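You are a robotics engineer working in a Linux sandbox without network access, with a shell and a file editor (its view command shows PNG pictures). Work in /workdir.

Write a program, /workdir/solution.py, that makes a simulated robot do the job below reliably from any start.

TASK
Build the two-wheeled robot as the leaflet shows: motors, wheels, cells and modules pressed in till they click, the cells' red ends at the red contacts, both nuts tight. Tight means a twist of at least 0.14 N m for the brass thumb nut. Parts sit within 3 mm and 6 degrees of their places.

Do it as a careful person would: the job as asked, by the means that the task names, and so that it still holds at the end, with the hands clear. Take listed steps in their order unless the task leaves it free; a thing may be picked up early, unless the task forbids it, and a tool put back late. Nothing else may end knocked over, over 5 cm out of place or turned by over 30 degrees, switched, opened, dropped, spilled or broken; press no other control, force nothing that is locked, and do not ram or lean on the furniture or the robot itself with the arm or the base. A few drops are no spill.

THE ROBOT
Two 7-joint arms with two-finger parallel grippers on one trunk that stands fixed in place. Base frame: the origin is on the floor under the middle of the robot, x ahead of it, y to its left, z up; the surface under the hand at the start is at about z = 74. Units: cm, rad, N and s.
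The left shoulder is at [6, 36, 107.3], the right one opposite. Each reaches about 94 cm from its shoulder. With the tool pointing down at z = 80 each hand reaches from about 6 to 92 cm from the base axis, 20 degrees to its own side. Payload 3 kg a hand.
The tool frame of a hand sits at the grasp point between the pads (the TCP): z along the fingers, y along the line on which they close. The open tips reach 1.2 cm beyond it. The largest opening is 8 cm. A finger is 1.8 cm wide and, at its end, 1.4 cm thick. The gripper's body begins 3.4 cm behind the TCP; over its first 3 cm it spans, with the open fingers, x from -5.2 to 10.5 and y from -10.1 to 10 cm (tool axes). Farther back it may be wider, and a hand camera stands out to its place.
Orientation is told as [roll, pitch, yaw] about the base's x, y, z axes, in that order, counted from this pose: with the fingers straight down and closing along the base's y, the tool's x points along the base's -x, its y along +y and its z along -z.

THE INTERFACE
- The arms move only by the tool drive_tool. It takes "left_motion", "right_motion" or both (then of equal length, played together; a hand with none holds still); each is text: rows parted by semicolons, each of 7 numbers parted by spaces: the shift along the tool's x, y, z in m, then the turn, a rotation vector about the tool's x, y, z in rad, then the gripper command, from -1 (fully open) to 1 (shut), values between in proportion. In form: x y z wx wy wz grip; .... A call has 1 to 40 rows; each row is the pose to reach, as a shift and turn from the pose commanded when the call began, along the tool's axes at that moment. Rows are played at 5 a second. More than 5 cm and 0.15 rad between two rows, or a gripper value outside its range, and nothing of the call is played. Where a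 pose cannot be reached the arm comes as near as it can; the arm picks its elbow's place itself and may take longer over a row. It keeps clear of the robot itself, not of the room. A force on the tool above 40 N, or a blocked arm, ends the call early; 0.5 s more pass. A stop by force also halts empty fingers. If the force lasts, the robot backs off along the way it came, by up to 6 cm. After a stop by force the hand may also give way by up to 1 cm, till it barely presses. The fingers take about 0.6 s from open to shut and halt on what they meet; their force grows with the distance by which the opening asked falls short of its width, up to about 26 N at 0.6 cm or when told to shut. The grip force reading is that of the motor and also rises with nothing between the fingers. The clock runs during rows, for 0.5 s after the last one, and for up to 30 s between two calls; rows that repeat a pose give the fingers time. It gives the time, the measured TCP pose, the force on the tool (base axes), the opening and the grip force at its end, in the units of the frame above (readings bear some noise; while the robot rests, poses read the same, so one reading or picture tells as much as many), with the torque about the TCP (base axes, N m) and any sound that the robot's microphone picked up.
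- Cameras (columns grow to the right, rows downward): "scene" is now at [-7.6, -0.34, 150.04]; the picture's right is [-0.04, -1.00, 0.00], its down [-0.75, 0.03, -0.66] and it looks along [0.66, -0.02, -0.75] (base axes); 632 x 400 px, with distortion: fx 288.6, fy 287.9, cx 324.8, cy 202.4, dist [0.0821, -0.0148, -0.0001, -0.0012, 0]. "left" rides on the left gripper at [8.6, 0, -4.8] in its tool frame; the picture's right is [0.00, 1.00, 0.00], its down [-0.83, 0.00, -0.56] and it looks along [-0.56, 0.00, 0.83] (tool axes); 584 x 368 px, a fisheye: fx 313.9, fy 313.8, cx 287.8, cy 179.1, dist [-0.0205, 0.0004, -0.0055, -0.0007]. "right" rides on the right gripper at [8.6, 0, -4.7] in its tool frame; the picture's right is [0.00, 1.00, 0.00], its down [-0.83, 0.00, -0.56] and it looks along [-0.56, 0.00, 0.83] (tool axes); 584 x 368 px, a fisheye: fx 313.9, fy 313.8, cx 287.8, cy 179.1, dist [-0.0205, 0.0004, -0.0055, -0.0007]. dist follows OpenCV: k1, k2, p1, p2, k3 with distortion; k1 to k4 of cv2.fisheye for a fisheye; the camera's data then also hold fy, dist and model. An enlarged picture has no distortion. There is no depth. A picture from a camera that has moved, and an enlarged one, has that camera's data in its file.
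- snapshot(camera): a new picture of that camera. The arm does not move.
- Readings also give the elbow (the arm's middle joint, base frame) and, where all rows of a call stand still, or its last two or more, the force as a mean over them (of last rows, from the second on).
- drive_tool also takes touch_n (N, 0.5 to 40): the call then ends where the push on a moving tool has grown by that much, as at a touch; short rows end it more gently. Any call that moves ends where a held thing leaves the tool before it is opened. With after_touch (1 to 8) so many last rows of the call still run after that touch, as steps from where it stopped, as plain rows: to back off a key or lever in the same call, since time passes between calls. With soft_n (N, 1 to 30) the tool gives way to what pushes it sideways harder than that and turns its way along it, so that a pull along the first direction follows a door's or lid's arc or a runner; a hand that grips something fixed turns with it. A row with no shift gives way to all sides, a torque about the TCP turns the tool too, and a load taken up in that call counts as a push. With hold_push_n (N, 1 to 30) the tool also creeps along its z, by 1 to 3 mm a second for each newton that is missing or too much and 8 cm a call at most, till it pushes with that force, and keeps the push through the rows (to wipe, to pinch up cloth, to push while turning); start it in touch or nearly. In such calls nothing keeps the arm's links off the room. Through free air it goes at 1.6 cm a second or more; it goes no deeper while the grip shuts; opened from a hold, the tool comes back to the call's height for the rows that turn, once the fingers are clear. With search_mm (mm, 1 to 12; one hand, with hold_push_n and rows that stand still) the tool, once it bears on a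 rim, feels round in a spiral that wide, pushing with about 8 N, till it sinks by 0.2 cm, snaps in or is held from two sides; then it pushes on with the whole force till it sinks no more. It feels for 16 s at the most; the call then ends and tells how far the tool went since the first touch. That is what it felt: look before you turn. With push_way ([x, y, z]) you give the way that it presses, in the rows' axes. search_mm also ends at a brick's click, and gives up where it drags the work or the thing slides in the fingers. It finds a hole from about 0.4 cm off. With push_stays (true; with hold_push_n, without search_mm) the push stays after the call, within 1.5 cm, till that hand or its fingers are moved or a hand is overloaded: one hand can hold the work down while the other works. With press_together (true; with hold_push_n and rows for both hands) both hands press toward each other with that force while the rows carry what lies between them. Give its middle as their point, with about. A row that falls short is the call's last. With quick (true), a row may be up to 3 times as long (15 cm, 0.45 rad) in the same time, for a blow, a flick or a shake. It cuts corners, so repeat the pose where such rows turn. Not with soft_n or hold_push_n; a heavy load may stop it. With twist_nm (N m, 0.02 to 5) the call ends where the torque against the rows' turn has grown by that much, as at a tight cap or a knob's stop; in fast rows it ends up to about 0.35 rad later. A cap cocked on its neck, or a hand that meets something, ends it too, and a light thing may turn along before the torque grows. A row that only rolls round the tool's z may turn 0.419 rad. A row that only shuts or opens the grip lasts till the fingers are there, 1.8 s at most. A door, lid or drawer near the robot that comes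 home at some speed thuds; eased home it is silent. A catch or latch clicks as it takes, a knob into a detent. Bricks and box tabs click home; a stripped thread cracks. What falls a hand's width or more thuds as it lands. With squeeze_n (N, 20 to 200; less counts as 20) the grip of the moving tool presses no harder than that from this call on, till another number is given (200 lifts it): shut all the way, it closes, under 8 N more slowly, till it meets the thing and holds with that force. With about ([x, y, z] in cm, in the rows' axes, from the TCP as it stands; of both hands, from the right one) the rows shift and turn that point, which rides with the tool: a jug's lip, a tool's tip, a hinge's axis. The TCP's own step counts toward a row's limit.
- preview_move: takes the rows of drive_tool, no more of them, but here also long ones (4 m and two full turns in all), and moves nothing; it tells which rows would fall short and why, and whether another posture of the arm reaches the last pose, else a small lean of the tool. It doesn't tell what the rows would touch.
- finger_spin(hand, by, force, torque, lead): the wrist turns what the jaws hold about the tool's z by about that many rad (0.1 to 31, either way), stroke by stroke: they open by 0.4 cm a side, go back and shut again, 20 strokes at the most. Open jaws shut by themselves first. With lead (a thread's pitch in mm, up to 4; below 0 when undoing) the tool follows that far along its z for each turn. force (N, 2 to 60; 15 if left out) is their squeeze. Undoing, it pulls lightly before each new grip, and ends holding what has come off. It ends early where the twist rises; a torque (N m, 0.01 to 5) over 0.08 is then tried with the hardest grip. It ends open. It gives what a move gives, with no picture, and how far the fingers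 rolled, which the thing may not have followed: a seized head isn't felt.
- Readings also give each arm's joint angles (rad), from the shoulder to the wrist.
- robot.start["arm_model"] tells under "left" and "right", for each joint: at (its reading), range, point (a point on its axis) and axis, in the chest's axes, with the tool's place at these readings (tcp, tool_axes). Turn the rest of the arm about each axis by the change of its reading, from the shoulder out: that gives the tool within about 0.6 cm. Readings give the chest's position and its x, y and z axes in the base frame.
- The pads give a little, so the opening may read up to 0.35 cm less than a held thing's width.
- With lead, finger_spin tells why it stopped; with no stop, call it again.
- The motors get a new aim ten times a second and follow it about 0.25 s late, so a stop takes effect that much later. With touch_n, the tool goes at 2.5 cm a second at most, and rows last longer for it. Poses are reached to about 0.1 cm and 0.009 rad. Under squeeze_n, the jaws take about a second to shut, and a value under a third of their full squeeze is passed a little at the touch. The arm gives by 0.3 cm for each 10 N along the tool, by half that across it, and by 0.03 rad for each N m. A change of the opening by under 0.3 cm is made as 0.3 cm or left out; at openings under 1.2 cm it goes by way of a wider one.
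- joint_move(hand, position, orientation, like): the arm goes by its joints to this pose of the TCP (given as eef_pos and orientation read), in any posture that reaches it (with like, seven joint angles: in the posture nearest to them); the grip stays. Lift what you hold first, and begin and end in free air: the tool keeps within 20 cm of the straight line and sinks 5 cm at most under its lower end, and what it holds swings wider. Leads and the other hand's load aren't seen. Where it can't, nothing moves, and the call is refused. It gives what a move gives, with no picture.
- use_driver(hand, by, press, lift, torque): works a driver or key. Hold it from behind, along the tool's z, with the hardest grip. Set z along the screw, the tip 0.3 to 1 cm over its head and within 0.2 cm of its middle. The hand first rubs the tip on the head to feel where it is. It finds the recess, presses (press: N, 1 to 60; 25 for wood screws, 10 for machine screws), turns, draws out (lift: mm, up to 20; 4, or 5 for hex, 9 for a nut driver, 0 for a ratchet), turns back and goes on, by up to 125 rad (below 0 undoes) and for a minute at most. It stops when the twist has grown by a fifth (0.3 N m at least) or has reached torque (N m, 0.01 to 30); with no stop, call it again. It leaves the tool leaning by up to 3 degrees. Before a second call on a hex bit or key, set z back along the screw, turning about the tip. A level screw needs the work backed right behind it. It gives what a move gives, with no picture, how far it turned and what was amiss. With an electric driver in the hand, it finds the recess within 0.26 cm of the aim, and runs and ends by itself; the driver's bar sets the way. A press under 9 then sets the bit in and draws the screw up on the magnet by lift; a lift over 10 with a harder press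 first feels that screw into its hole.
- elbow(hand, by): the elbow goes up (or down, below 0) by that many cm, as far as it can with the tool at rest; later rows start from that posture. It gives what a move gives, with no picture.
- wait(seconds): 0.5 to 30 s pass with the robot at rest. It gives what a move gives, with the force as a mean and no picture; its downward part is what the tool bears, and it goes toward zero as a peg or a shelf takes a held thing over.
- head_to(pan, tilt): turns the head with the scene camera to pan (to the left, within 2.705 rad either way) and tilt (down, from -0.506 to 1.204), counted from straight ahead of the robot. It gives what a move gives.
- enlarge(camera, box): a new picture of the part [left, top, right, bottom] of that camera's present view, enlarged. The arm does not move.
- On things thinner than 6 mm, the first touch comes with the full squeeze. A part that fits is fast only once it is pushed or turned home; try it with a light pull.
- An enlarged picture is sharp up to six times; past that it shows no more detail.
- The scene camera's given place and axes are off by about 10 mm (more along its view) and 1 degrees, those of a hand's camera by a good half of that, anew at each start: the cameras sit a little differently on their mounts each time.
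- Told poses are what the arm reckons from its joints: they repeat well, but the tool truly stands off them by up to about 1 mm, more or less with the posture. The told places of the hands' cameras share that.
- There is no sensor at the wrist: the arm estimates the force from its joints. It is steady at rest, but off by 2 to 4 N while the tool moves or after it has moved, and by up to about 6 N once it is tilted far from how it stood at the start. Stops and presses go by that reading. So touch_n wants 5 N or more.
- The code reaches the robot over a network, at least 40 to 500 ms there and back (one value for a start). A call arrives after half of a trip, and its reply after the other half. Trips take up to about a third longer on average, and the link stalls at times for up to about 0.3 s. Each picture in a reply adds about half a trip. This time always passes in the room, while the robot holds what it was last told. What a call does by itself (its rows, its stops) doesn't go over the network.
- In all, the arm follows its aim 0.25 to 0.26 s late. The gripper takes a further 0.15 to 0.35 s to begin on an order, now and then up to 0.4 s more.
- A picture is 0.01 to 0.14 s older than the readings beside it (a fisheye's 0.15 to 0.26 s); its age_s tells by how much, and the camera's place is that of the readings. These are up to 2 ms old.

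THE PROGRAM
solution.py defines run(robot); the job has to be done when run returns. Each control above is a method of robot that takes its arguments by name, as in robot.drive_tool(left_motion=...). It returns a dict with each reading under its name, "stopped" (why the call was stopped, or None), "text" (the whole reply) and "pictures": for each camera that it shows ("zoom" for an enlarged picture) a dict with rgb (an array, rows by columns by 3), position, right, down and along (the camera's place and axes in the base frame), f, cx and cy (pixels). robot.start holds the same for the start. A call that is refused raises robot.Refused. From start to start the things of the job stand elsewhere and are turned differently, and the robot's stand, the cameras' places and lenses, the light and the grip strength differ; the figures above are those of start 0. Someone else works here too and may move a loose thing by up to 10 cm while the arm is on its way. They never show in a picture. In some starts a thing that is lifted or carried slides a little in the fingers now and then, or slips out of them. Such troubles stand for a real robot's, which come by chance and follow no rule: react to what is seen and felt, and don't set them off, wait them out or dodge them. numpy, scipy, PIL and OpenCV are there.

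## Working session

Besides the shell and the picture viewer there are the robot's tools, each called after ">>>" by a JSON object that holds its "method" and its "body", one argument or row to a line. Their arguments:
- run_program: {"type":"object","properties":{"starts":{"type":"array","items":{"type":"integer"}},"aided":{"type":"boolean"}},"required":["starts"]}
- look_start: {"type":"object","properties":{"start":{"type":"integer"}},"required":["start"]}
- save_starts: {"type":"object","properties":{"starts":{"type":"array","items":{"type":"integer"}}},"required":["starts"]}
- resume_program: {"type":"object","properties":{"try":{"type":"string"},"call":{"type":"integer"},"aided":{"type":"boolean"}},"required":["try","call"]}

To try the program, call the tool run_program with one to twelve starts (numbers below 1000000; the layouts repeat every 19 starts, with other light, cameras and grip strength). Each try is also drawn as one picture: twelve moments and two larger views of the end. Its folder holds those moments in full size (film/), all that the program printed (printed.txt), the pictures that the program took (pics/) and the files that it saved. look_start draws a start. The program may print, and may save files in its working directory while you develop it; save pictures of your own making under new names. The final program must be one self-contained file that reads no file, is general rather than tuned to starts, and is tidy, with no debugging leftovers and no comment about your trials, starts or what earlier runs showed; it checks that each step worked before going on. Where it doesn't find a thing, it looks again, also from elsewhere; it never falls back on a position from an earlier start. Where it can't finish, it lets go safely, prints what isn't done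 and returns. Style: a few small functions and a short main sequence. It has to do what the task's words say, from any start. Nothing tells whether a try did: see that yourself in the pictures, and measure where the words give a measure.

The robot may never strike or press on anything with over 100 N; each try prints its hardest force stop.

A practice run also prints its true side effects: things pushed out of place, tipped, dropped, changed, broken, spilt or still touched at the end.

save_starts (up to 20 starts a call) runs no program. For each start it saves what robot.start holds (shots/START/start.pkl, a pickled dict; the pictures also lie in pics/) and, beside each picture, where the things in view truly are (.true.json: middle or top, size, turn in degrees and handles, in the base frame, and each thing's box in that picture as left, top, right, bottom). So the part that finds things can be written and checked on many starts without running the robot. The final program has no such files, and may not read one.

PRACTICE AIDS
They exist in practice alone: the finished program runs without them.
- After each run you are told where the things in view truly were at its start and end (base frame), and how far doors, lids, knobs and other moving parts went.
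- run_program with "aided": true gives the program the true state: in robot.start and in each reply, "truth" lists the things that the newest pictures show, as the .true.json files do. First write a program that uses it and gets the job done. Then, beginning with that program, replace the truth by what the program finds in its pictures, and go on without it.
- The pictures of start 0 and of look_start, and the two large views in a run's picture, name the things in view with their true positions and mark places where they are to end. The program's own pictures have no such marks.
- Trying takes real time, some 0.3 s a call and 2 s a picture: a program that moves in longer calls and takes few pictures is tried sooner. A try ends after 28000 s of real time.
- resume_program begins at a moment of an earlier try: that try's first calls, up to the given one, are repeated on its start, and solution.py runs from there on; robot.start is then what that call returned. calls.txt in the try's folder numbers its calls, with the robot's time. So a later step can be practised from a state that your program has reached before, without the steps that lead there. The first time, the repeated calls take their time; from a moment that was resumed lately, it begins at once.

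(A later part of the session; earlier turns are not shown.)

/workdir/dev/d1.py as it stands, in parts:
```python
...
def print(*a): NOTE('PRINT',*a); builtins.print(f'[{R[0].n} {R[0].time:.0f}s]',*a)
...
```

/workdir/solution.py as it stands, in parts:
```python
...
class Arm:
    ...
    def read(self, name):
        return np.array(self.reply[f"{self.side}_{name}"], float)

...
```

>>> {"method": "run_program", "body": {
  "starts": [145,146,147,148,149,150,151,164,167,170],
  "aided": false
}}

```text
start 145: the program ran to its end; ended at 1431 s after 574 calls; force stops 0; side effects: none; picture: runs/036_start145/film.png
truly, at the start (base frame, cm): tall spacer middle [51.4, 14.2, 75.4], turned 180.0 degrees; tall spacer middle [71.6, 2.6, 75.4], turned 166.0 degrees; carrier deck middle [75.0, -33.7, 75.7], turned -84.0 degrees; yellow drive motor middle [49.0, -7.7, 75.1], turned -163.0 degrees; drive wheel middle [71.5, 9.0, 77.0], turned 90.0 degrees; blue drive motor middle [53.4, -24.1, 75.1], turned 123.0 degrees; drive wheel middle [71.5, -21.0, 77.0], turned 90.0 degrees; long battery cell middle [46.0, 21.0, 74.9], turned 22.0 degrees; long battery cell middle [64.3, 10.1, 74.9], turned -131.0 degrees; brass thumb nut middle [82.3, 9.2, 74.8], turned -40.0 degrees; brass thumb nut middle [74.5, 15.4, 74.8], turned -113.0 degrees; buzzer module middle [83.1, -8.3, 74.9], turned -21.0 degrees; main controller module middle [41.6, -36.1, 74.6], turned -30.0 degrees; motor driver module middle [62.4, -35.4, 75.0], turned 10.0 degrees; screen module middle [73.3, -14.3, 74.6], turned -83.0 degrees; distance sensor middle [61.0, -16.7, 74.8], turned 147.0 degrees
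truly, at the end (base frame, cm): tall spacer middle [61.7, -6.0, 78.5], turned 112.0 degrees; tall spacer middle [67.4, -6.0, 78.5], turned -154.0 degrees; carrier deck middle [64.4, -6.0, 80.4], turned -90.0 degrees; yellow drive motor middle [64.6, -2.6, 78.2], turned -90.0 degrees; drive wheel middle [62.5, -0.5, 78.2], turned 0.0 degrees; blue drive motor middle [64.6, -9.4, 78.2], turned -90.0 degrees; drive wheel middle [62.5, -11.6, 78.2], turned 172.0 degrees; long battery cell middle [69.7, -6.0, 78.0], turned -90.0 degrees; long battery cell middle [72.8, -6.0, 78.0], turned -90.0 degrees; brass thumb nut middle [67.4, -6.0, 80.9], turned -30.0 degrees; brass thumb nut middle [61.6, -6.0, 80.9], turned -118.0 degrees; buzzer module middle [61.1, -9.2, 81.0], turned -90.0 degrees; main controller module middle [64.5, -6.0, 80.8], turned -90.0 degrees; motor driver module middle [68.8, -3.0, 81.1], turned -90.0 degrees; screen module middle [68.8, -8.8, 80.8], turned -90.0 degrees; distance sensor middle [59.2, -6.0, 81.6], turned -91.0 degrees
blue motor: it is not where it was

start 146: the program ran to its end; ended at 1481 s after 548 calls; force stops 0; side effects: none; picture: runs/036_start146/film.png
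truly, at the start (base frame, cm): tall spacer middle [71.7, 20.0, 75.4], turned 143.0 degrees; tall spacer middle [72.2, 8.7, 75.4], turned -14.0 degrees; carrier deck middle [75.0, -27.1, 75.7], turned -78.0 degrees; yellow drive motor middle [54.0, 8.1, 75.1], turned -127.0 degrees; drive wheel middle [71.5, 14.0, 77.0], turned 90.0 degrees; blue drive motor middle [63.3, -12.4, 75.1], turned -128.0 degrees; drive wheel middle [71.5, -16.0, 77.0], turned 90.0 degrees; long battery cell middle [57.7, 23.5, 75.2], turned -90.0 degrees; long battery cell middle [71.4, 24.2, 74.9], turned -6.0 degrees; brass thumb nut middle [78.4, 17.5, 74.8], turned -62.0 degrees; brass thumb nut middle [82.8, 25.2, 74.8], turned -81.0 degrees; buzzer module middle [77.1, -8.7, 74.9], turned 54.0 degrees; main controller module middle [47.7, -30.7, 74.6], turned 1.0 degrees; motor driver module middle [58.5, -19.1, 75.0], turned 76.0 degrees; screen module middle [54.6, -12.3, 74.6], turned 142.0 degrees; distance sensor middle [47.8, -12.7, 74.8], turned -35.0 degrees
truly, at the end (base frame, cm): tall spacer middle [61.6, -1.0, 78.5], turned 69.0 degrees; tall spacer middle [67.3, -1.0, 78.5], turned -85.0 degrees; carrier deck middle [64.3, -1.0, 80.4], turned -90.0 degrees; yellow drive motor middle [64.6, 2.4, 78.2], turned -89.0 degrees; drive wheel middle [62.4, 4.5, 78.2], turned 177.0 degrees; blue drive motor middle [64.6, -4.4, 78.2], turned -90.0 degrees; drive wheel middle [62.5, -6.6, 78.2], turned 178.0 degrees; long battery cell middle [72.8, -1.0, 78.0], turned -90.0 degrees; long battery cell middle [69.7, -1.0, 78.0], turned -90.0 degrees; brass thumb nut middle [67.4, -1.0, 80.9], turned -78.0 degrees; brass thumb nut middle [61.6, -1.0, 80.9], turned -100.0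 degrees; buzzer module middle [61.0, -4.2, 81.0], turned -89.0 degrees; main controller module middle [64.4, -1.0, 80.8], turned -90.0 degrees; motor driver module middle [68.7, 2.0, 81.1], turned -90.0 degrees; screen module middle [68.7, -3.8, 80.8], turned -90.0 degrees; distance sensor middle [59.1, -1.0, 81.6], turned -90.0 degrees

start 147: the program ran to its end; ended at 1996 s after 724 calls; force stops 1, the hardest at 40 N; side effects: none; picture: runs/036_start147/film.png
truly, at the start (base frame, cm): tall spacer middle [47.6, 4.0, 75.4], turned -139.0 degrees; tall spacer middle [38.4, 27.0, 75.4], turned -143.0 degrees; carrier deck middle [72.1, -20.6, 75.5], turned -89.0 degrees; yellow drive motor middle [51.6, 15.7, 75.1], turned 64.0 degrees; drive wheel middle [71.5, 19.0, 77.0], turned 90.0 degrees; blue drive motor middle [51.5, -7.8, 75.1], turned -58.0 degrees; drive wheel middle [71.5, -11.0, 77.0], turned 90.0 degrees; long battery cell middle [41.3, 21.9, 74.9], turned 18.0 degrees; long battery cell middle [79.0, 14.7, 74.9], turned -4.0 degrees; brass thumb nut middle [80.3, 8.5, 74.8], turned -85.0 degrees; brass thumb nut middle [68.4, 24.7, 74.8], turned -119.0 degrees; buzzer module middle [82.2, 0.5, 74.9], turned 51.0 degrees; main controller module middle [57.3, -26.7, 74.6], turned 148.0 degrees; motor driver module middle [66.0, -29.1, 75.0], turned -161.0 degrees; screen module middle [51.2, -15.1, 74.6], turned -165.0 degrees; distance sensor middle [84.0, -30.2, 74.8], turned 100.0 degrees
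truly, at the end (base frame, cm): tall spacer middle [61.5, 4.0, 78.5], turned -69.0 degrees; tall spacer middle [67.3, 4.0, 78.5], turned -75.0 degrees; carrier deck middle [64.3, 4.0, 80.4], turned -90.0 degrees; yellow drive motor middle [64.6, 7.4, 78.2], turned -90.0 degrees; drive wheel middle [62.5, 9.5, 78.2], turned 1.0 degrees; blue drive motor middle [64.6, 0.6, 78.2], turned -90.0 degrees; drive wheel middle [62.5, -1.6, 78.2], turned 1.0 degrees; long battery cell middle [69.7, 4.0, 78.0], turned -90.0 degrees; long battery cell middle [72.8, 4.0, 78.0], turned -90.0 degrees; brass thumb nut middle [67.4, 4.0, 80.9], turned -127.0 degrees; brass thumb nut middle [61.6, 4.0, 80.9], turned -130.0 degrees; buzzer module middle [61.0, 0.8, 81.0], turned -90.0 degrees; main controller module middle [64.4, 4.0, 80.8], turned -90.0 degrees; motor driver module middle [68.7, 7.0, 81.1], turned -91.0 degrees; screen module middle [68.7, 1.2, 80.8], turned -91.0 degrees; distance sensor middle [59.1, 4.0, 81.6], turned -90.0 degrees
wheel: it has missed its seat
nut: it slipped out of the fingers
nut: it leaves no hand room to take it
nut: it leaves no hand room to take it
nut: it leaves no hand room to take it

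start 148: the program ran to its end; ended at 1426 s after 567 calls; force stops 0; side effects: none; picture: runs/036_start148/film.png
truly, at the start (base frame, cm): tall spacer middle [51.3, -21.2, 75.4], turned 108.0 degrees; tall spacer middle [78.1, -14.2, 75.4], turned 58.0 degrees; carrier deck middle [74.5, -36.6, 75.7], turned -92.0 degrees; yellow drive motor middle [51.4, -0.3, 75.1], turned -171.0 degrees; drive wheel middle [71.5, 4.0, 77.0], turned 90.0 degrees; blue drive motor middle [48.1, -26.3, 75.1], turned -66.0 degrees; drive wheel middle [71.5, -26.0, 77.0], turned 90.0 degrees; long battery cell middle [45.6, 14.6, 74.9], turned 176.0 degrees; long battery cell middle [63.2, 5.0, 74.9], turned -165.0 degrees; brass thumb nut middle [74.4, -1.7, 74.8], turned 46.0 degrees; brass thumb nut middle [73.3, 17.5, 74.8], turned -83.0 degrees; buzzer module middle [80.8, -19.9, 74.9], turned -25.0 degrees; main controller module middle [48.1, -34.4, 74.6], turned 22.0 degrees; motor driver module middle [50.1, -49.1, 75.0], turned 63.0 degrees; screen module middle [60.8, -26.4, 74.6], turned -67.0 degrees; distance sensor middle [57.7, -19.5, 74.8], turned -6.0 degrees
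truly, at the end (base frame, cm): tall spacer middle [61.6, -11.0, 78.5], turned 177.0 degrees; tall spacer middle [67.4, -10.9, 78.5], turned 126.0 degrees; carrier deck middle [64.5, -11.0, 80.4], turned -90.0 degrees; yellow drive motor middle [64.6, -7.6, 78.2], turned -90.0 degrees; drive wheel middle [62.5, -5.4, 78.2], turned 2.0 degrees; blue drive motor middle [64.6, -14.4, 78.2], turned -90.0 degrees; drive wheel middle [62.5, -16.5, 78.2], turned 7.0 degrees; long battery cell middle [69.7, -11.0, 78.0], turned -91.0 degrees; long battery cell middle [72.8, -11.0, 78.0], turned -90.0 degrees; brass thumb nut middle [67.4, -11.0, 80.9], turned 134.0 degrees; brass thumb nut middle [61.6, -11.0, 80.9], turned -95.0 degrees; buzzer module middle [61.1, -14.1, 81.0], turned -91.0 degrees; main controller module middle [64.6, -11.0, 80.8], turned -90.0 degrees; motor driver module middle [68.9, -8.0, 81.1], turned -90.0 degrees; screen module middle [68.8, -13.8, 80.8], turned -90.0 degrees; distance sensor middle [59.3, -10.9, 81.6], turned -90.0 degrees
yellow motor: it slipped out of the fingers

start 149: the program ran to its end; ended at 1374 s after 566 calls; force stops 0; side effects: none; picture: runs/036_start149/film.png
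truly, at the start (base frame, cm): tall spacer middle [78.1, -16.0, 75.4], turned -60.0 degrees; tall spacer middle [53.1, 5.0, 75.4], turned 137.0 degrees; carrier deck middle [76.1, -31.0, 75.4], turned -83.0 degrees; yellow drive motor middle [45.5, 5.6, 75.1], turned 132.0 degrees; drive wheel middle [71.5, 14.0, 77.0], turned 90.0 degrees; blue drive motor middle [50.6, -10.1, 75.1], turned -9.0 degrees; drive wheel middle [71.5, -16.0, 77.0], turned 90.0 degrees; long battery cell middle [51.8, 22.9, 74.9], turned -101.0 degrees; long battery cell middle [59.0, 15.1, 74.9], turned 24.0 degrees; brass thumb nut middle [81.5, 17.3, 74.8], turned -174.0 degrees; brass thumb nut middle [74.2, 7.9, 74.8], turned 30.0 degrees; buzzer module middle [81.5, -6.8, 74.9], turned 47.0 degrees; main controller module middle [47.8, -23.3, 74.6], turned 56.0 degrees; motor driver module middle [64.0, -31.7, 75.0], turned 171.0 degrees; screen module middle [62.8, -18.9, 74.6], turned 138.0 degrees; distance sensor middle [59.4, -10.8, 74.8], turned -128.0 degrees
truly, at the end (base frame, cm): tall spacer middle [67.4, -1.1, 78.5], turned 21.0 degrees; tall spacer middle [61.6, -1.0, 78.5], turned 67.0 degrees; carrier deck middle [64.4, -1.0, 80.4], turned -91.0 degrees; yellow drive motor middle [64.6, 2.4, 78.2], turned -90.0 degrees; drive wheel middle [62.5, 4.5, 78.2], turned 179.0 degrees; blue drive motor middle [64.6, -4.4, 78.2], turned -90.0 degrees; drive wheel middle [62.5, -6.6, 78.2], turned 5.0 degrees; long battery cell middle [69.7, -1.0, 78.0], turned -90.0 degrees; long battery cell middle [72.8, -1.0, 78.0], turned -90.0 degrees; brass thumb nut middle [61.6, -1.0, 80.9], turned 171.0 degrees; brass thumb nut middle [67.4, -1.0, 80.9], turned 123.0 degrees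; buzzer module middle [61.1, -4.2, 81.0], turned -90.0 degrees; main controller module middle [64.5, -1.1, 80.8], turned -91.0 degrees; motor driver module middle [68.8, 1.9, 81.1], turned -91.0 degrees; screen module middle [68.8, -3.9, 80.8], turned -91.0 degrees; distance sensor middle [59.2, -1.0, 81.6], turned -91.0 degrees
buzzer: it slipped out of the fingers

start 150: the program ran to its end; ended at 1377 s after 570 calls; force stops 0; side effects: none; picture: runs/036_start150/film.png
truly, at the start (base frame, cm): tall spacer middle [45.6, 23.1, 75.4], turned -132.0 degrees; tall spacer middle [76.3, 41.3, 75.4], turned -107.0 degrees; carrier deck middle [71.0, -15.9, 75.7], turned -90.0 degrees; yellow drive motor middle [57.6, 20.9, 75.1], turned -136.0 degrees; drive wheel middle [66.5, 24.0, 77.0], turned 90.0 degrees; blue drive motor middle [53.0, -1.7, 75.1], turned 35.0 degrees; drive wheel middle [66.5, -6.0, 77.0], turned 90.0 degrees; long battery cell middle [52.7, 33.5, 75.2], turned -90.0 degrees; long battery cell middle [56.6, 41.9, 74.9], turned 169.0 degrees; brass thumb nut middle [78.1, 23.7, 74.8], turned 115.0 degrees; brass thumb nut middle [72.2, 30.8, 74.8], turned -32.0 degrees; buzzer module middle [71.7, 0.5, 74.9], turned -113.0 degrees; main controller module middle [38.5, -11.6, 74.6], turned 92.0 degrees; motor driver module middle [55.7, -17.7, 75.0], turned 49.0 degrees; screen module middle [47.3, -11.1, 74.6], turned -99.0 degrees; distance sensor middle [47.0, 14.5, 74.8], turned 75.0 degrees
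truly, at the end (base frame, cm): tall spacer middle [62.4, 9.0, 78.5], turned 147.0 degrees; tall spacer middle [56.6, 9.0, 78.5], turned 173.0 degrees; carrier deck middle [59.4, 9.0, 80.4], turned -90.0 degrees; yellow drive motor middle [59.6, 12.4, 78.2], turned -90.0 degrees; drive wheel middle [57.5, 14.5, 78.2], turned 179.0 degrees; blue drive motor middle [59.6, 5.6, 78.2], turned -90.0 degrees; drive wheel middle [57.5, 3.4, 78.2], turned 3.0 degrees; long battery cell middle [67.8, 9.0, 78.0], turned -90.0 degrees; long battery cell middle [64.7, 9.0, 78.0], turned -90.0 degrees; brass thumb nut middle [62.4, 9.0, 80.9], turned -86.0 degrees; brass thumb nut middle [56.6, 9.0, 80.9], turned -43.0 degrees; buzzer module middle [56.0, 5.8, 81.0], turned -89.0 degrees; main controller module middle [59.5, 9.0, 80.8], turned -91.0 degrees; motor driver module middle [63.8, 11.9, 81.1], turned -90.0 degrees; screen module middle [63.7, 6.1, 80.8], turned -91.0 degrees; distance sensor middle [54.2, 9.0, 81.6], turned -90.0 degrees
cell: it slipped out of the fingers

start 151: the program ran to its end; ended at 1455 s after 599 calls; force stops 0; side effects: none; picture: runs/036_start151/film.png
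truly, at the start (base frame, cm): tall spacer middle [66.9, 17.9, 75.4], turned -68.0 degrees; tall spacer middle [72.0, 31.0, 75.4], turned -3.0 degrees; carrier deck middle [71.3, -20.7, 75.5], turned -67.0 degrees; yellow drive motor middle [52.1, 20.3, 75.1], turned -132.0 degrees; drive wheel middle [66.5, 24.0, 77.0], turned 90.0 degrees; blue drive motor middle [53.9, -7.0, 75.1], turned 68.0 degrees; drive wheel middle [66.5, -6.0, 77.0], turned 90.0 degrees; long battery cell middle [42.3, 23.0, 74.9], turned -173.0 degrees; long battery cell middle [57.3, 33.5, 75.2], turned -90.0 degrees; brass thumb nut middle [75.3, 22.0, 74.8], turned 68.0 degrees; brass thumb nut middle [66.0, 42.2, 74.8], turned -23.0 degrees; buzzer module middle [65.7, -0.2, 74.9], turned -109.0 degrees; main controller module middle [54.5, -32.7, 74.6], turned -72.0 degrees; motor driver module middle [46.6, -9.6, 75.0], turned -116.0 degrees; screen module middle [58.8, -15.7, 74.6], turned 25.0 degrees; distance sensor middle [81.9, -13.0, 74.8], turned 88.0 degrees
truly, at the end (base frame, cm): tall spacer middle [62.4, 8.9, 78.5], turned -43.0 degrees; tall spacer middle [56.6, 9.0, 78.5], turned -81.0 degrees; carrier deck middle [59.4, 8.9, 80.4], turned -90.0 degrees; yellow drive motor middle [59.6, 12.4, 78.2], turned -90.0 degrees; drive wheel middle [57.5, 14.5, 78.2], turned 172.0 degrees; blue drive motor middle [59.6, 5.6, 78.2], turned -90.0 degrees; drive wheel middle [57.5, 3.4, 78.2], turned 3.0 degrees; long battery cell middle [64.7, 9.0, 78.0], turned -90.0 degrees; long battery cell middle [67.8, 9.0, 78.0], turned -90.0 degrees; brass thumb nut middle [62.4, 9.0, 80.9], turned 52.0 degrees; brass thumb nut middle [56.6, 9.0, 80.9], turned -32.0 degrees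; buzzer module middle [56.1, 5.7, 81.0], turned -89.0 degrees; main controller module middle [59.5, 8.9, 80.8], turned -90.0 degrees; motor driver module middle [63.8, 11.9, 81.1], turned -90.0 degrees; screen module middle [63.8, 6.1, 80.8], turned -90.0 degrees; distance sensor middle [54.2, 8.9, 81.6], turned -90.0 degrees
sensor: it is not where it was

start 164: the program ran to its end; ended at 1468 s after 540 calls; force stops 0; side effects: none; picture: runs/036_start164/film.png
truly, at the start (base frame, cm): tall spacer middle [51.4, 14.2, 75.4], turned 180.0 degrees; tall spacer middle [71.6, 2.6, 75.4], turned 166.0 degrees; carrier deck middle [75.0, -33.7, 75.7], turned -84.0 degrees; yellow drive motor middle [49.0, -7.7, 75.1], turned -163.0 degrees; drive wheel middle [71.5, 9.0, 77.0], turned 90.0 degrees; blue drive motor middle [53.3, -24.1, 75.1], turned 123.0 degrees; drive wheel middle [71.5, -21.0, 77.0], turned 90.0 degrees; long battery cell middle [46.0, 20.9, 74.9], turned 22.0 degrees; long battery cell middle [64.3, 10.1, 74.9], turned -131.0 degrees; brass thumb nut middle [82.3, 9.2, 74.8], turned -40.0 degrees; brass thumb nut middle [74.5, 15.4, 74.8], turned -113.0 degrees; buzzer module middle [83.1, -8.3, 74.9], turned -21.0 degrees; main controller module middle [41.6, -36.2, 74.6], turned -30.0 degrees; motor driver module middle [62.4, -35.4, 75.0], turned 10.0 degrees; screen module middle [73.3, -14.3, 74.6], turned -83.0 degrees; distance sensor middle [61.0, -16.7, 74.8], turned 146.0 degrees
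truly, at the end (base frame, cm): tall spacer middle [61.5, -6.0, 78.5], turned 112.0 degrees; tall spacer middle [67.3, -6.0, 78.5], turned -155.0 degrees; carrier deck middle [64.3, -6.0, 80.4], turned -90.0 degrees; yellow drive motor middle [64.6, -2.6, 78.2], turned -90.0 degrees; drive wheel middle [62.5, -0.5, 78.2], turned 180.0 degrees; blue drive motor middle [64.6, -9.4, 78.2], turned -90.0 degrees; drive wheel middle [62.5, -11.5, 78.2], turned 173.0 degrees; long battery cell middle [69.7, -6.0, 78.0], turned -90.0 degrees; long battery cell middle [72.8, -6.0, 78.0], turned -90.0 degrees; brass thumb nut middle [67.4, -6.0, 80.9], turned -38.0 degrees; brass thumb nut middle [61.6, -6.0, 80.9], turned -139.0 degrees; buzzer module middle [61.0, -9.2, 81.0], turned -90.0 degrees; main controller module middle [64.4, -6.0, 80.8], turned -90.0 degrees; motor driver module middle [68.7, -3.0, 81.1], turned -90.0 degrees; screen module middle [68.7, -8.8, 80.8], turned -90.0 degrees; distance sensor middle [59.1, -6.0, 81.6], turned -90.0 degrees
blue motor: it is not where it was

start 167: the program ran to its end; ended at 1237 s after 509 calls; force stops 0; side effects: none; picture: runs/036_start167/film.png
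truly, at the start (base frame, cm): tall spacer middle [51.3, -21.2, 75.4], turned 108.0 degrees; tall spacer middle [78.1, -14.2, 75.4], turned 58.0 degrees; carrier deck middle [74.5, -36.6, 75.7], turned -92.0 degrees; yellow drive motor middle [51.4, -0.3, 75.1], turned -171.0 degrees; drive wheel middle [71.5, 4.0, 77.0], turned 90.0 degrees; blue drive motor middle [48.1, -26.3, 75.1], turned -66.0 degrees; drive wheel middle [71.5, -26.0, 77.0], turned 90.0 degrees; long battery cell middle [45.6, 14.6, 74.9], turned 176.0 degrees; long battery cell middle [63.2, 5.0, 74.9], turned -165.0 degrees; brass thumb nut middle [74.4, -1.7, 74.8], turned 46.0 degrees; brass thumb nut middle [73.3, 17.5, 74.8], turned -83.0 degrees; buzzer module middle [80.8, -19.9, 74.9], turned -25.0 degrees; main controller module middle [48.1, -34.4, 74.6], turned 22.0 degrees; motor driver module middle [50.1, -49.1, 75.0], turned 63.0 degrees; screen module middle [60.8, -26.4, 74.6], turned -67.0 degrees; distance sensor middle [57.7, -19.5, 74.8], turned -6.0 degrees
truly, at the end (base frame, cm): tall spacer middle [61.5, -11.0, 78.5], turned 178.0 degrees; tall spacer middle [67.3, -11.0, 78.5], turned 126.0 degrees; carrier deck middle [64.4, -11.0, 80.4], turned -90.0 degrees; yellow drive motor middle [64.6, -7.6, 78.2], turned -90.0 degrees; drive wheel middle [62.5, -5.5, 78.2], turned 1.0 degrees; blue drive motor middle [64.6, -14.4, 78.2], turned -90.0 degrees; drive wheel middle [62.5, -16.6, 78.2], turned 3.0 degrees; long battery cell middle [69.7, -11.0, 78.0], turned -90.0 degrees; long battery cell middle [72.8, -11.0, 78.0], turned -90.0 degrees; brass thumb nut middle [67.4, -11.0, 80.9], turned 131.0 degrees; brass thumb nut middle [61.6, -11.0, 80.9], turned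 -87.0 degrees; buzzer module middle [61.1, -14.2, 81.0], turned -90.0 degrees; main controller module middle [64.5, -11.0, 80.8], turned -90.0 degrees; motor driver module middle [68.8, -8.0, 81.1], turned -90.0 degrees; screen module middle [68.8, -13.8, 80.8], turned -90.0 degrees; distance sensor middle [59.2, -11.0, 81.6], turned -90.0 degrees

start 170: the program ran to its end; ended at 1333 s after 528 calls; force stops 0; side effects: none; picture: runs/036_start170/film.png
truly, at the start (base frame, cm): tall spacer middle [66.9, 17.9, 75.4], turned -68.0 degrees; tall spacer middle [72.0, 31.0, 75.4], turned -3.0 degrees; carrier deck middle [71.3, -20.7, 75.5], turned -67.0 degrees; yellow drive motor middle [52.1, 20.3, 75.1], turned -132.0 degrees; drive wheel middle [66.5, 24.0, 77.0], turned 90.0 degrees; blue drive motor middle [53.9, -7.0, 75.1], turned 68.0 degrees; drive wheel middle [66.5, -6.0, 77.0], turned 90.0 degrees; long battery cell middle [42.3, 23.0, 74.9], turned -173.0 degrees; long battery cell middle [57.3, 33.5, 75.2], turned -90.0 degrees; brass thumb nut middle [75.3, 22.1, 74.8], turned 68.0 degrees; brass thumb nut middle [66.0, 42.2, 74.8], turned -23.0 degrees; buzzer module middle [65.7, -0.2, 74.9], turned -109.0 degrees; main controller module middle [54.5, -32.7, 74.6], turned -72.0 degrees; motor driver module middle [46.6, -9.6, 75.0], turned -116.0 degrees; screen module middle [58.8, -15.7, 74.6], turned 25.0 degrees; distance sensor middle [81.9, -12.9, 74.8], turned 88.0 degrees
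truly, at the end (base frame, cm): tall spacer middle [62.3, 8.9, 78.5], turned -30.0 degrees; tall spacer middle [56.6, 9.0, 78.5], turned -64.0 degrees; carrier deck middle [59.3, 9.0, 80.4], turned -91.0 degrees; yellow drive motor middle [59.6, 12.4, 78.2], turned -90.0 degrees; drive wheel middle [57.5, 14.5, 78.2], turned 2.0 degrees; blue drive motor middle [59.6, 5.6, 78.2], turned -90.0 degrees; drive wheel middle [57.5, 3.4, 78.2], turned 29.0 degrees; long battery cell middle [64.7, 9.0, 78.0], turned -90.0 degrees; long battery cell middle [67.8, 9.0, 78.0], turned -90.0 degrees; brass thumb nut middle [62.4, 9.0, 80.9], turned 66.0 degrees; brass thumb nut middle [56.6, 9.0, 80.9], turned -27.0 degrees; buzzer module middle [56.0, 5.8, 81.0], turned -91.0 degrees; main controller module middle [59.4, 9.0, 80.8], turned -90.0 degrees; motor driver module middle [63.8, 11.9, 81.1], turned -91.0 degrees; screen module middle [63.7, 6.1, 80.8], turned -91.0 degrees; distance sensor middle [54.1, 9.0, 81.6], turned -90.0 degrees
```

```bash
cd /workdir && cmp solution.py final_v3.py && echo same && wc -l solution.py && python -c "import ast;ast.parse(open('solution.py').read());print('ok')" && grep -n "open(\|pickle\|truth\|import " solution.py | head -30; ls runs | tail -25
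```

```text
same
1836 solution.py
ok
2:from collections import Counter, namedtuple
3:from contextlib import suppress
4:from functools import lru_cache
5:from itertools import islice, product
7:import cv2
8:import numpy as np
9:from scipy.optimize import least_squares
10:from scipy.spatial import ConvexHull
11:from scipy.spatial.transform import Rotation as Rot
034_start12
034_start123
034_start7
035_start133
035_start134
035_start135
035_start136
035_start137
035_start138
035_start139
035_start140
035_start141
035_start142
035_start143
035_start144
036_start145
036_start146
036_start147
036_start148
036_start149
036_start150
036_start151
036_start164
036_start167
036_start170
```

```bash
cd /workdir && ls runs/036_start147 && cat runs/036_start147/printed.txt | head -80; grep -n -i "force\|stop" runs/036_start147/calls.txt | head -20
```

```text
calls.txt
film
film.png
pics
printed.txt
solution.py
wheel: it has missed its seat
nut: it slipped out of the fingers
nut: it leaves no hand room to take it
nut: it leaves no hand room to take it
nut: it leaves no hand room to take it
```

```bash
cd /workdir && wc -l runs/036_start147/calls.txt && cut -c1-170 runs/036_start147/calls.txt | head -400 | awk 'NR<=20'; cut -c1-2000 runs/036_start147/calls.txt | awk '{print $3}' | sort | uniq -c | sort -rn | head; ls runs/036_start147/film; ls runs/036_start147/pics | wc -l
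```

```text
724 runs/036_start147/calls.txt
1 3.5 s drive_tool
2 6.2 s drive_tool
3 7.5 s head_to
4 7.9 s enlarge
5 12.5 s drive_tool
6 12.9 s enlarge
7 18.3 s drive_tool
8 18.6 s enlarge
9 22.4 s drive_tool
10 22.7 s enlarge
11 26.4 s drive_tool
12 26.7 s enlarge
13 30.5 s drive_tool
14 30.8 s enlarge
15 34.7 s drive_tool
16 35.0 s enlarge
17 40.7 s drive_tool
18 44.6 s drive_tool
19 44.9 s enlarge
20 50.2 s drive_tool
    724 s
00_0s.png
01_41s.png
02_103s.png
03_160s.png
04_256s.png
05_366s.png
06_591s.png
07_827s.png
08_1056s.png
09_1299s.png
10_1705s.png
11_1996s.png
304
```

View /workdir/runs/036_start147/film.png

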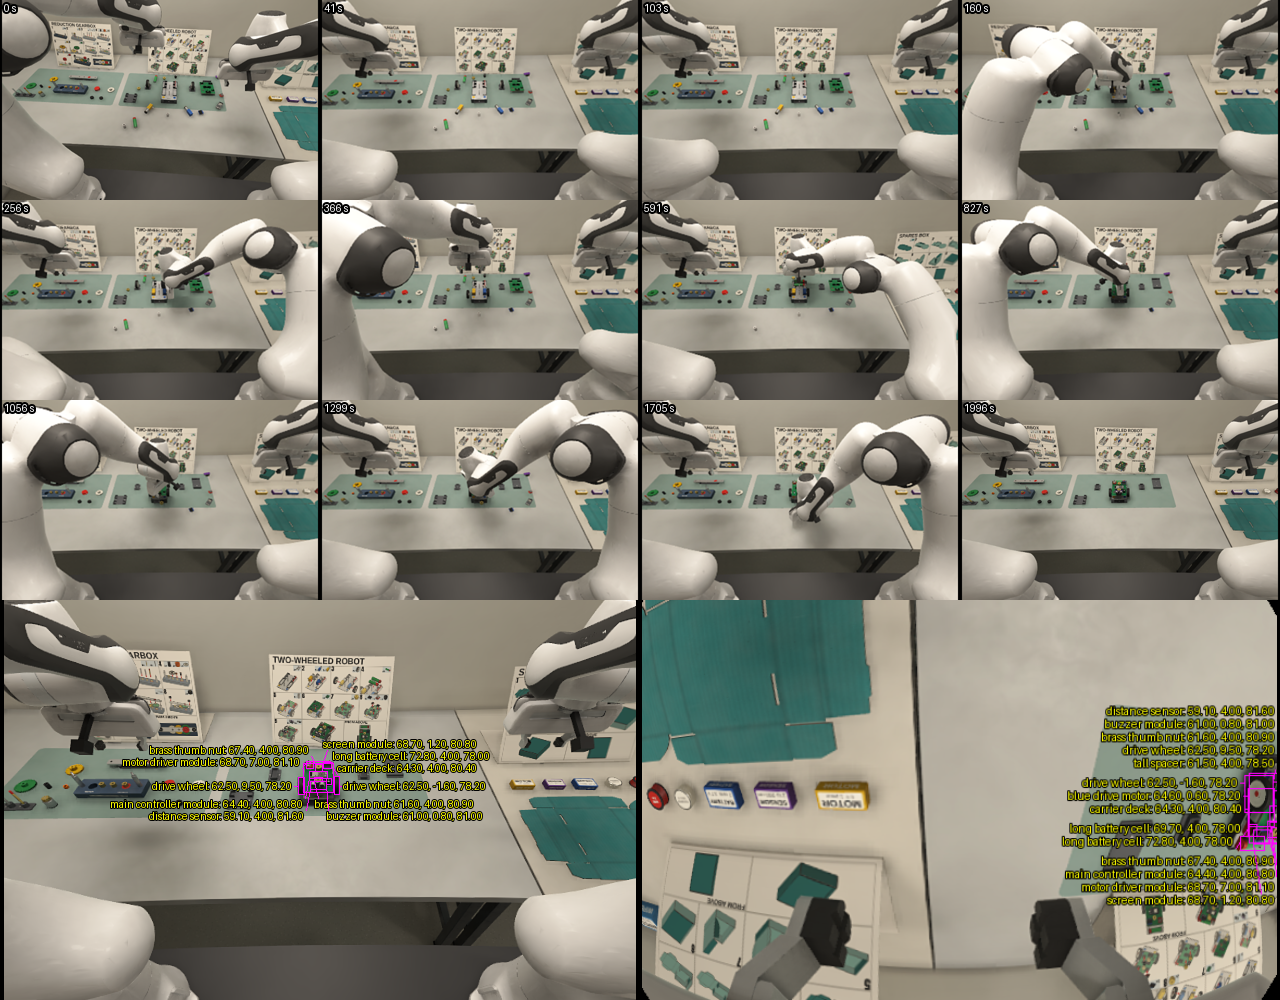

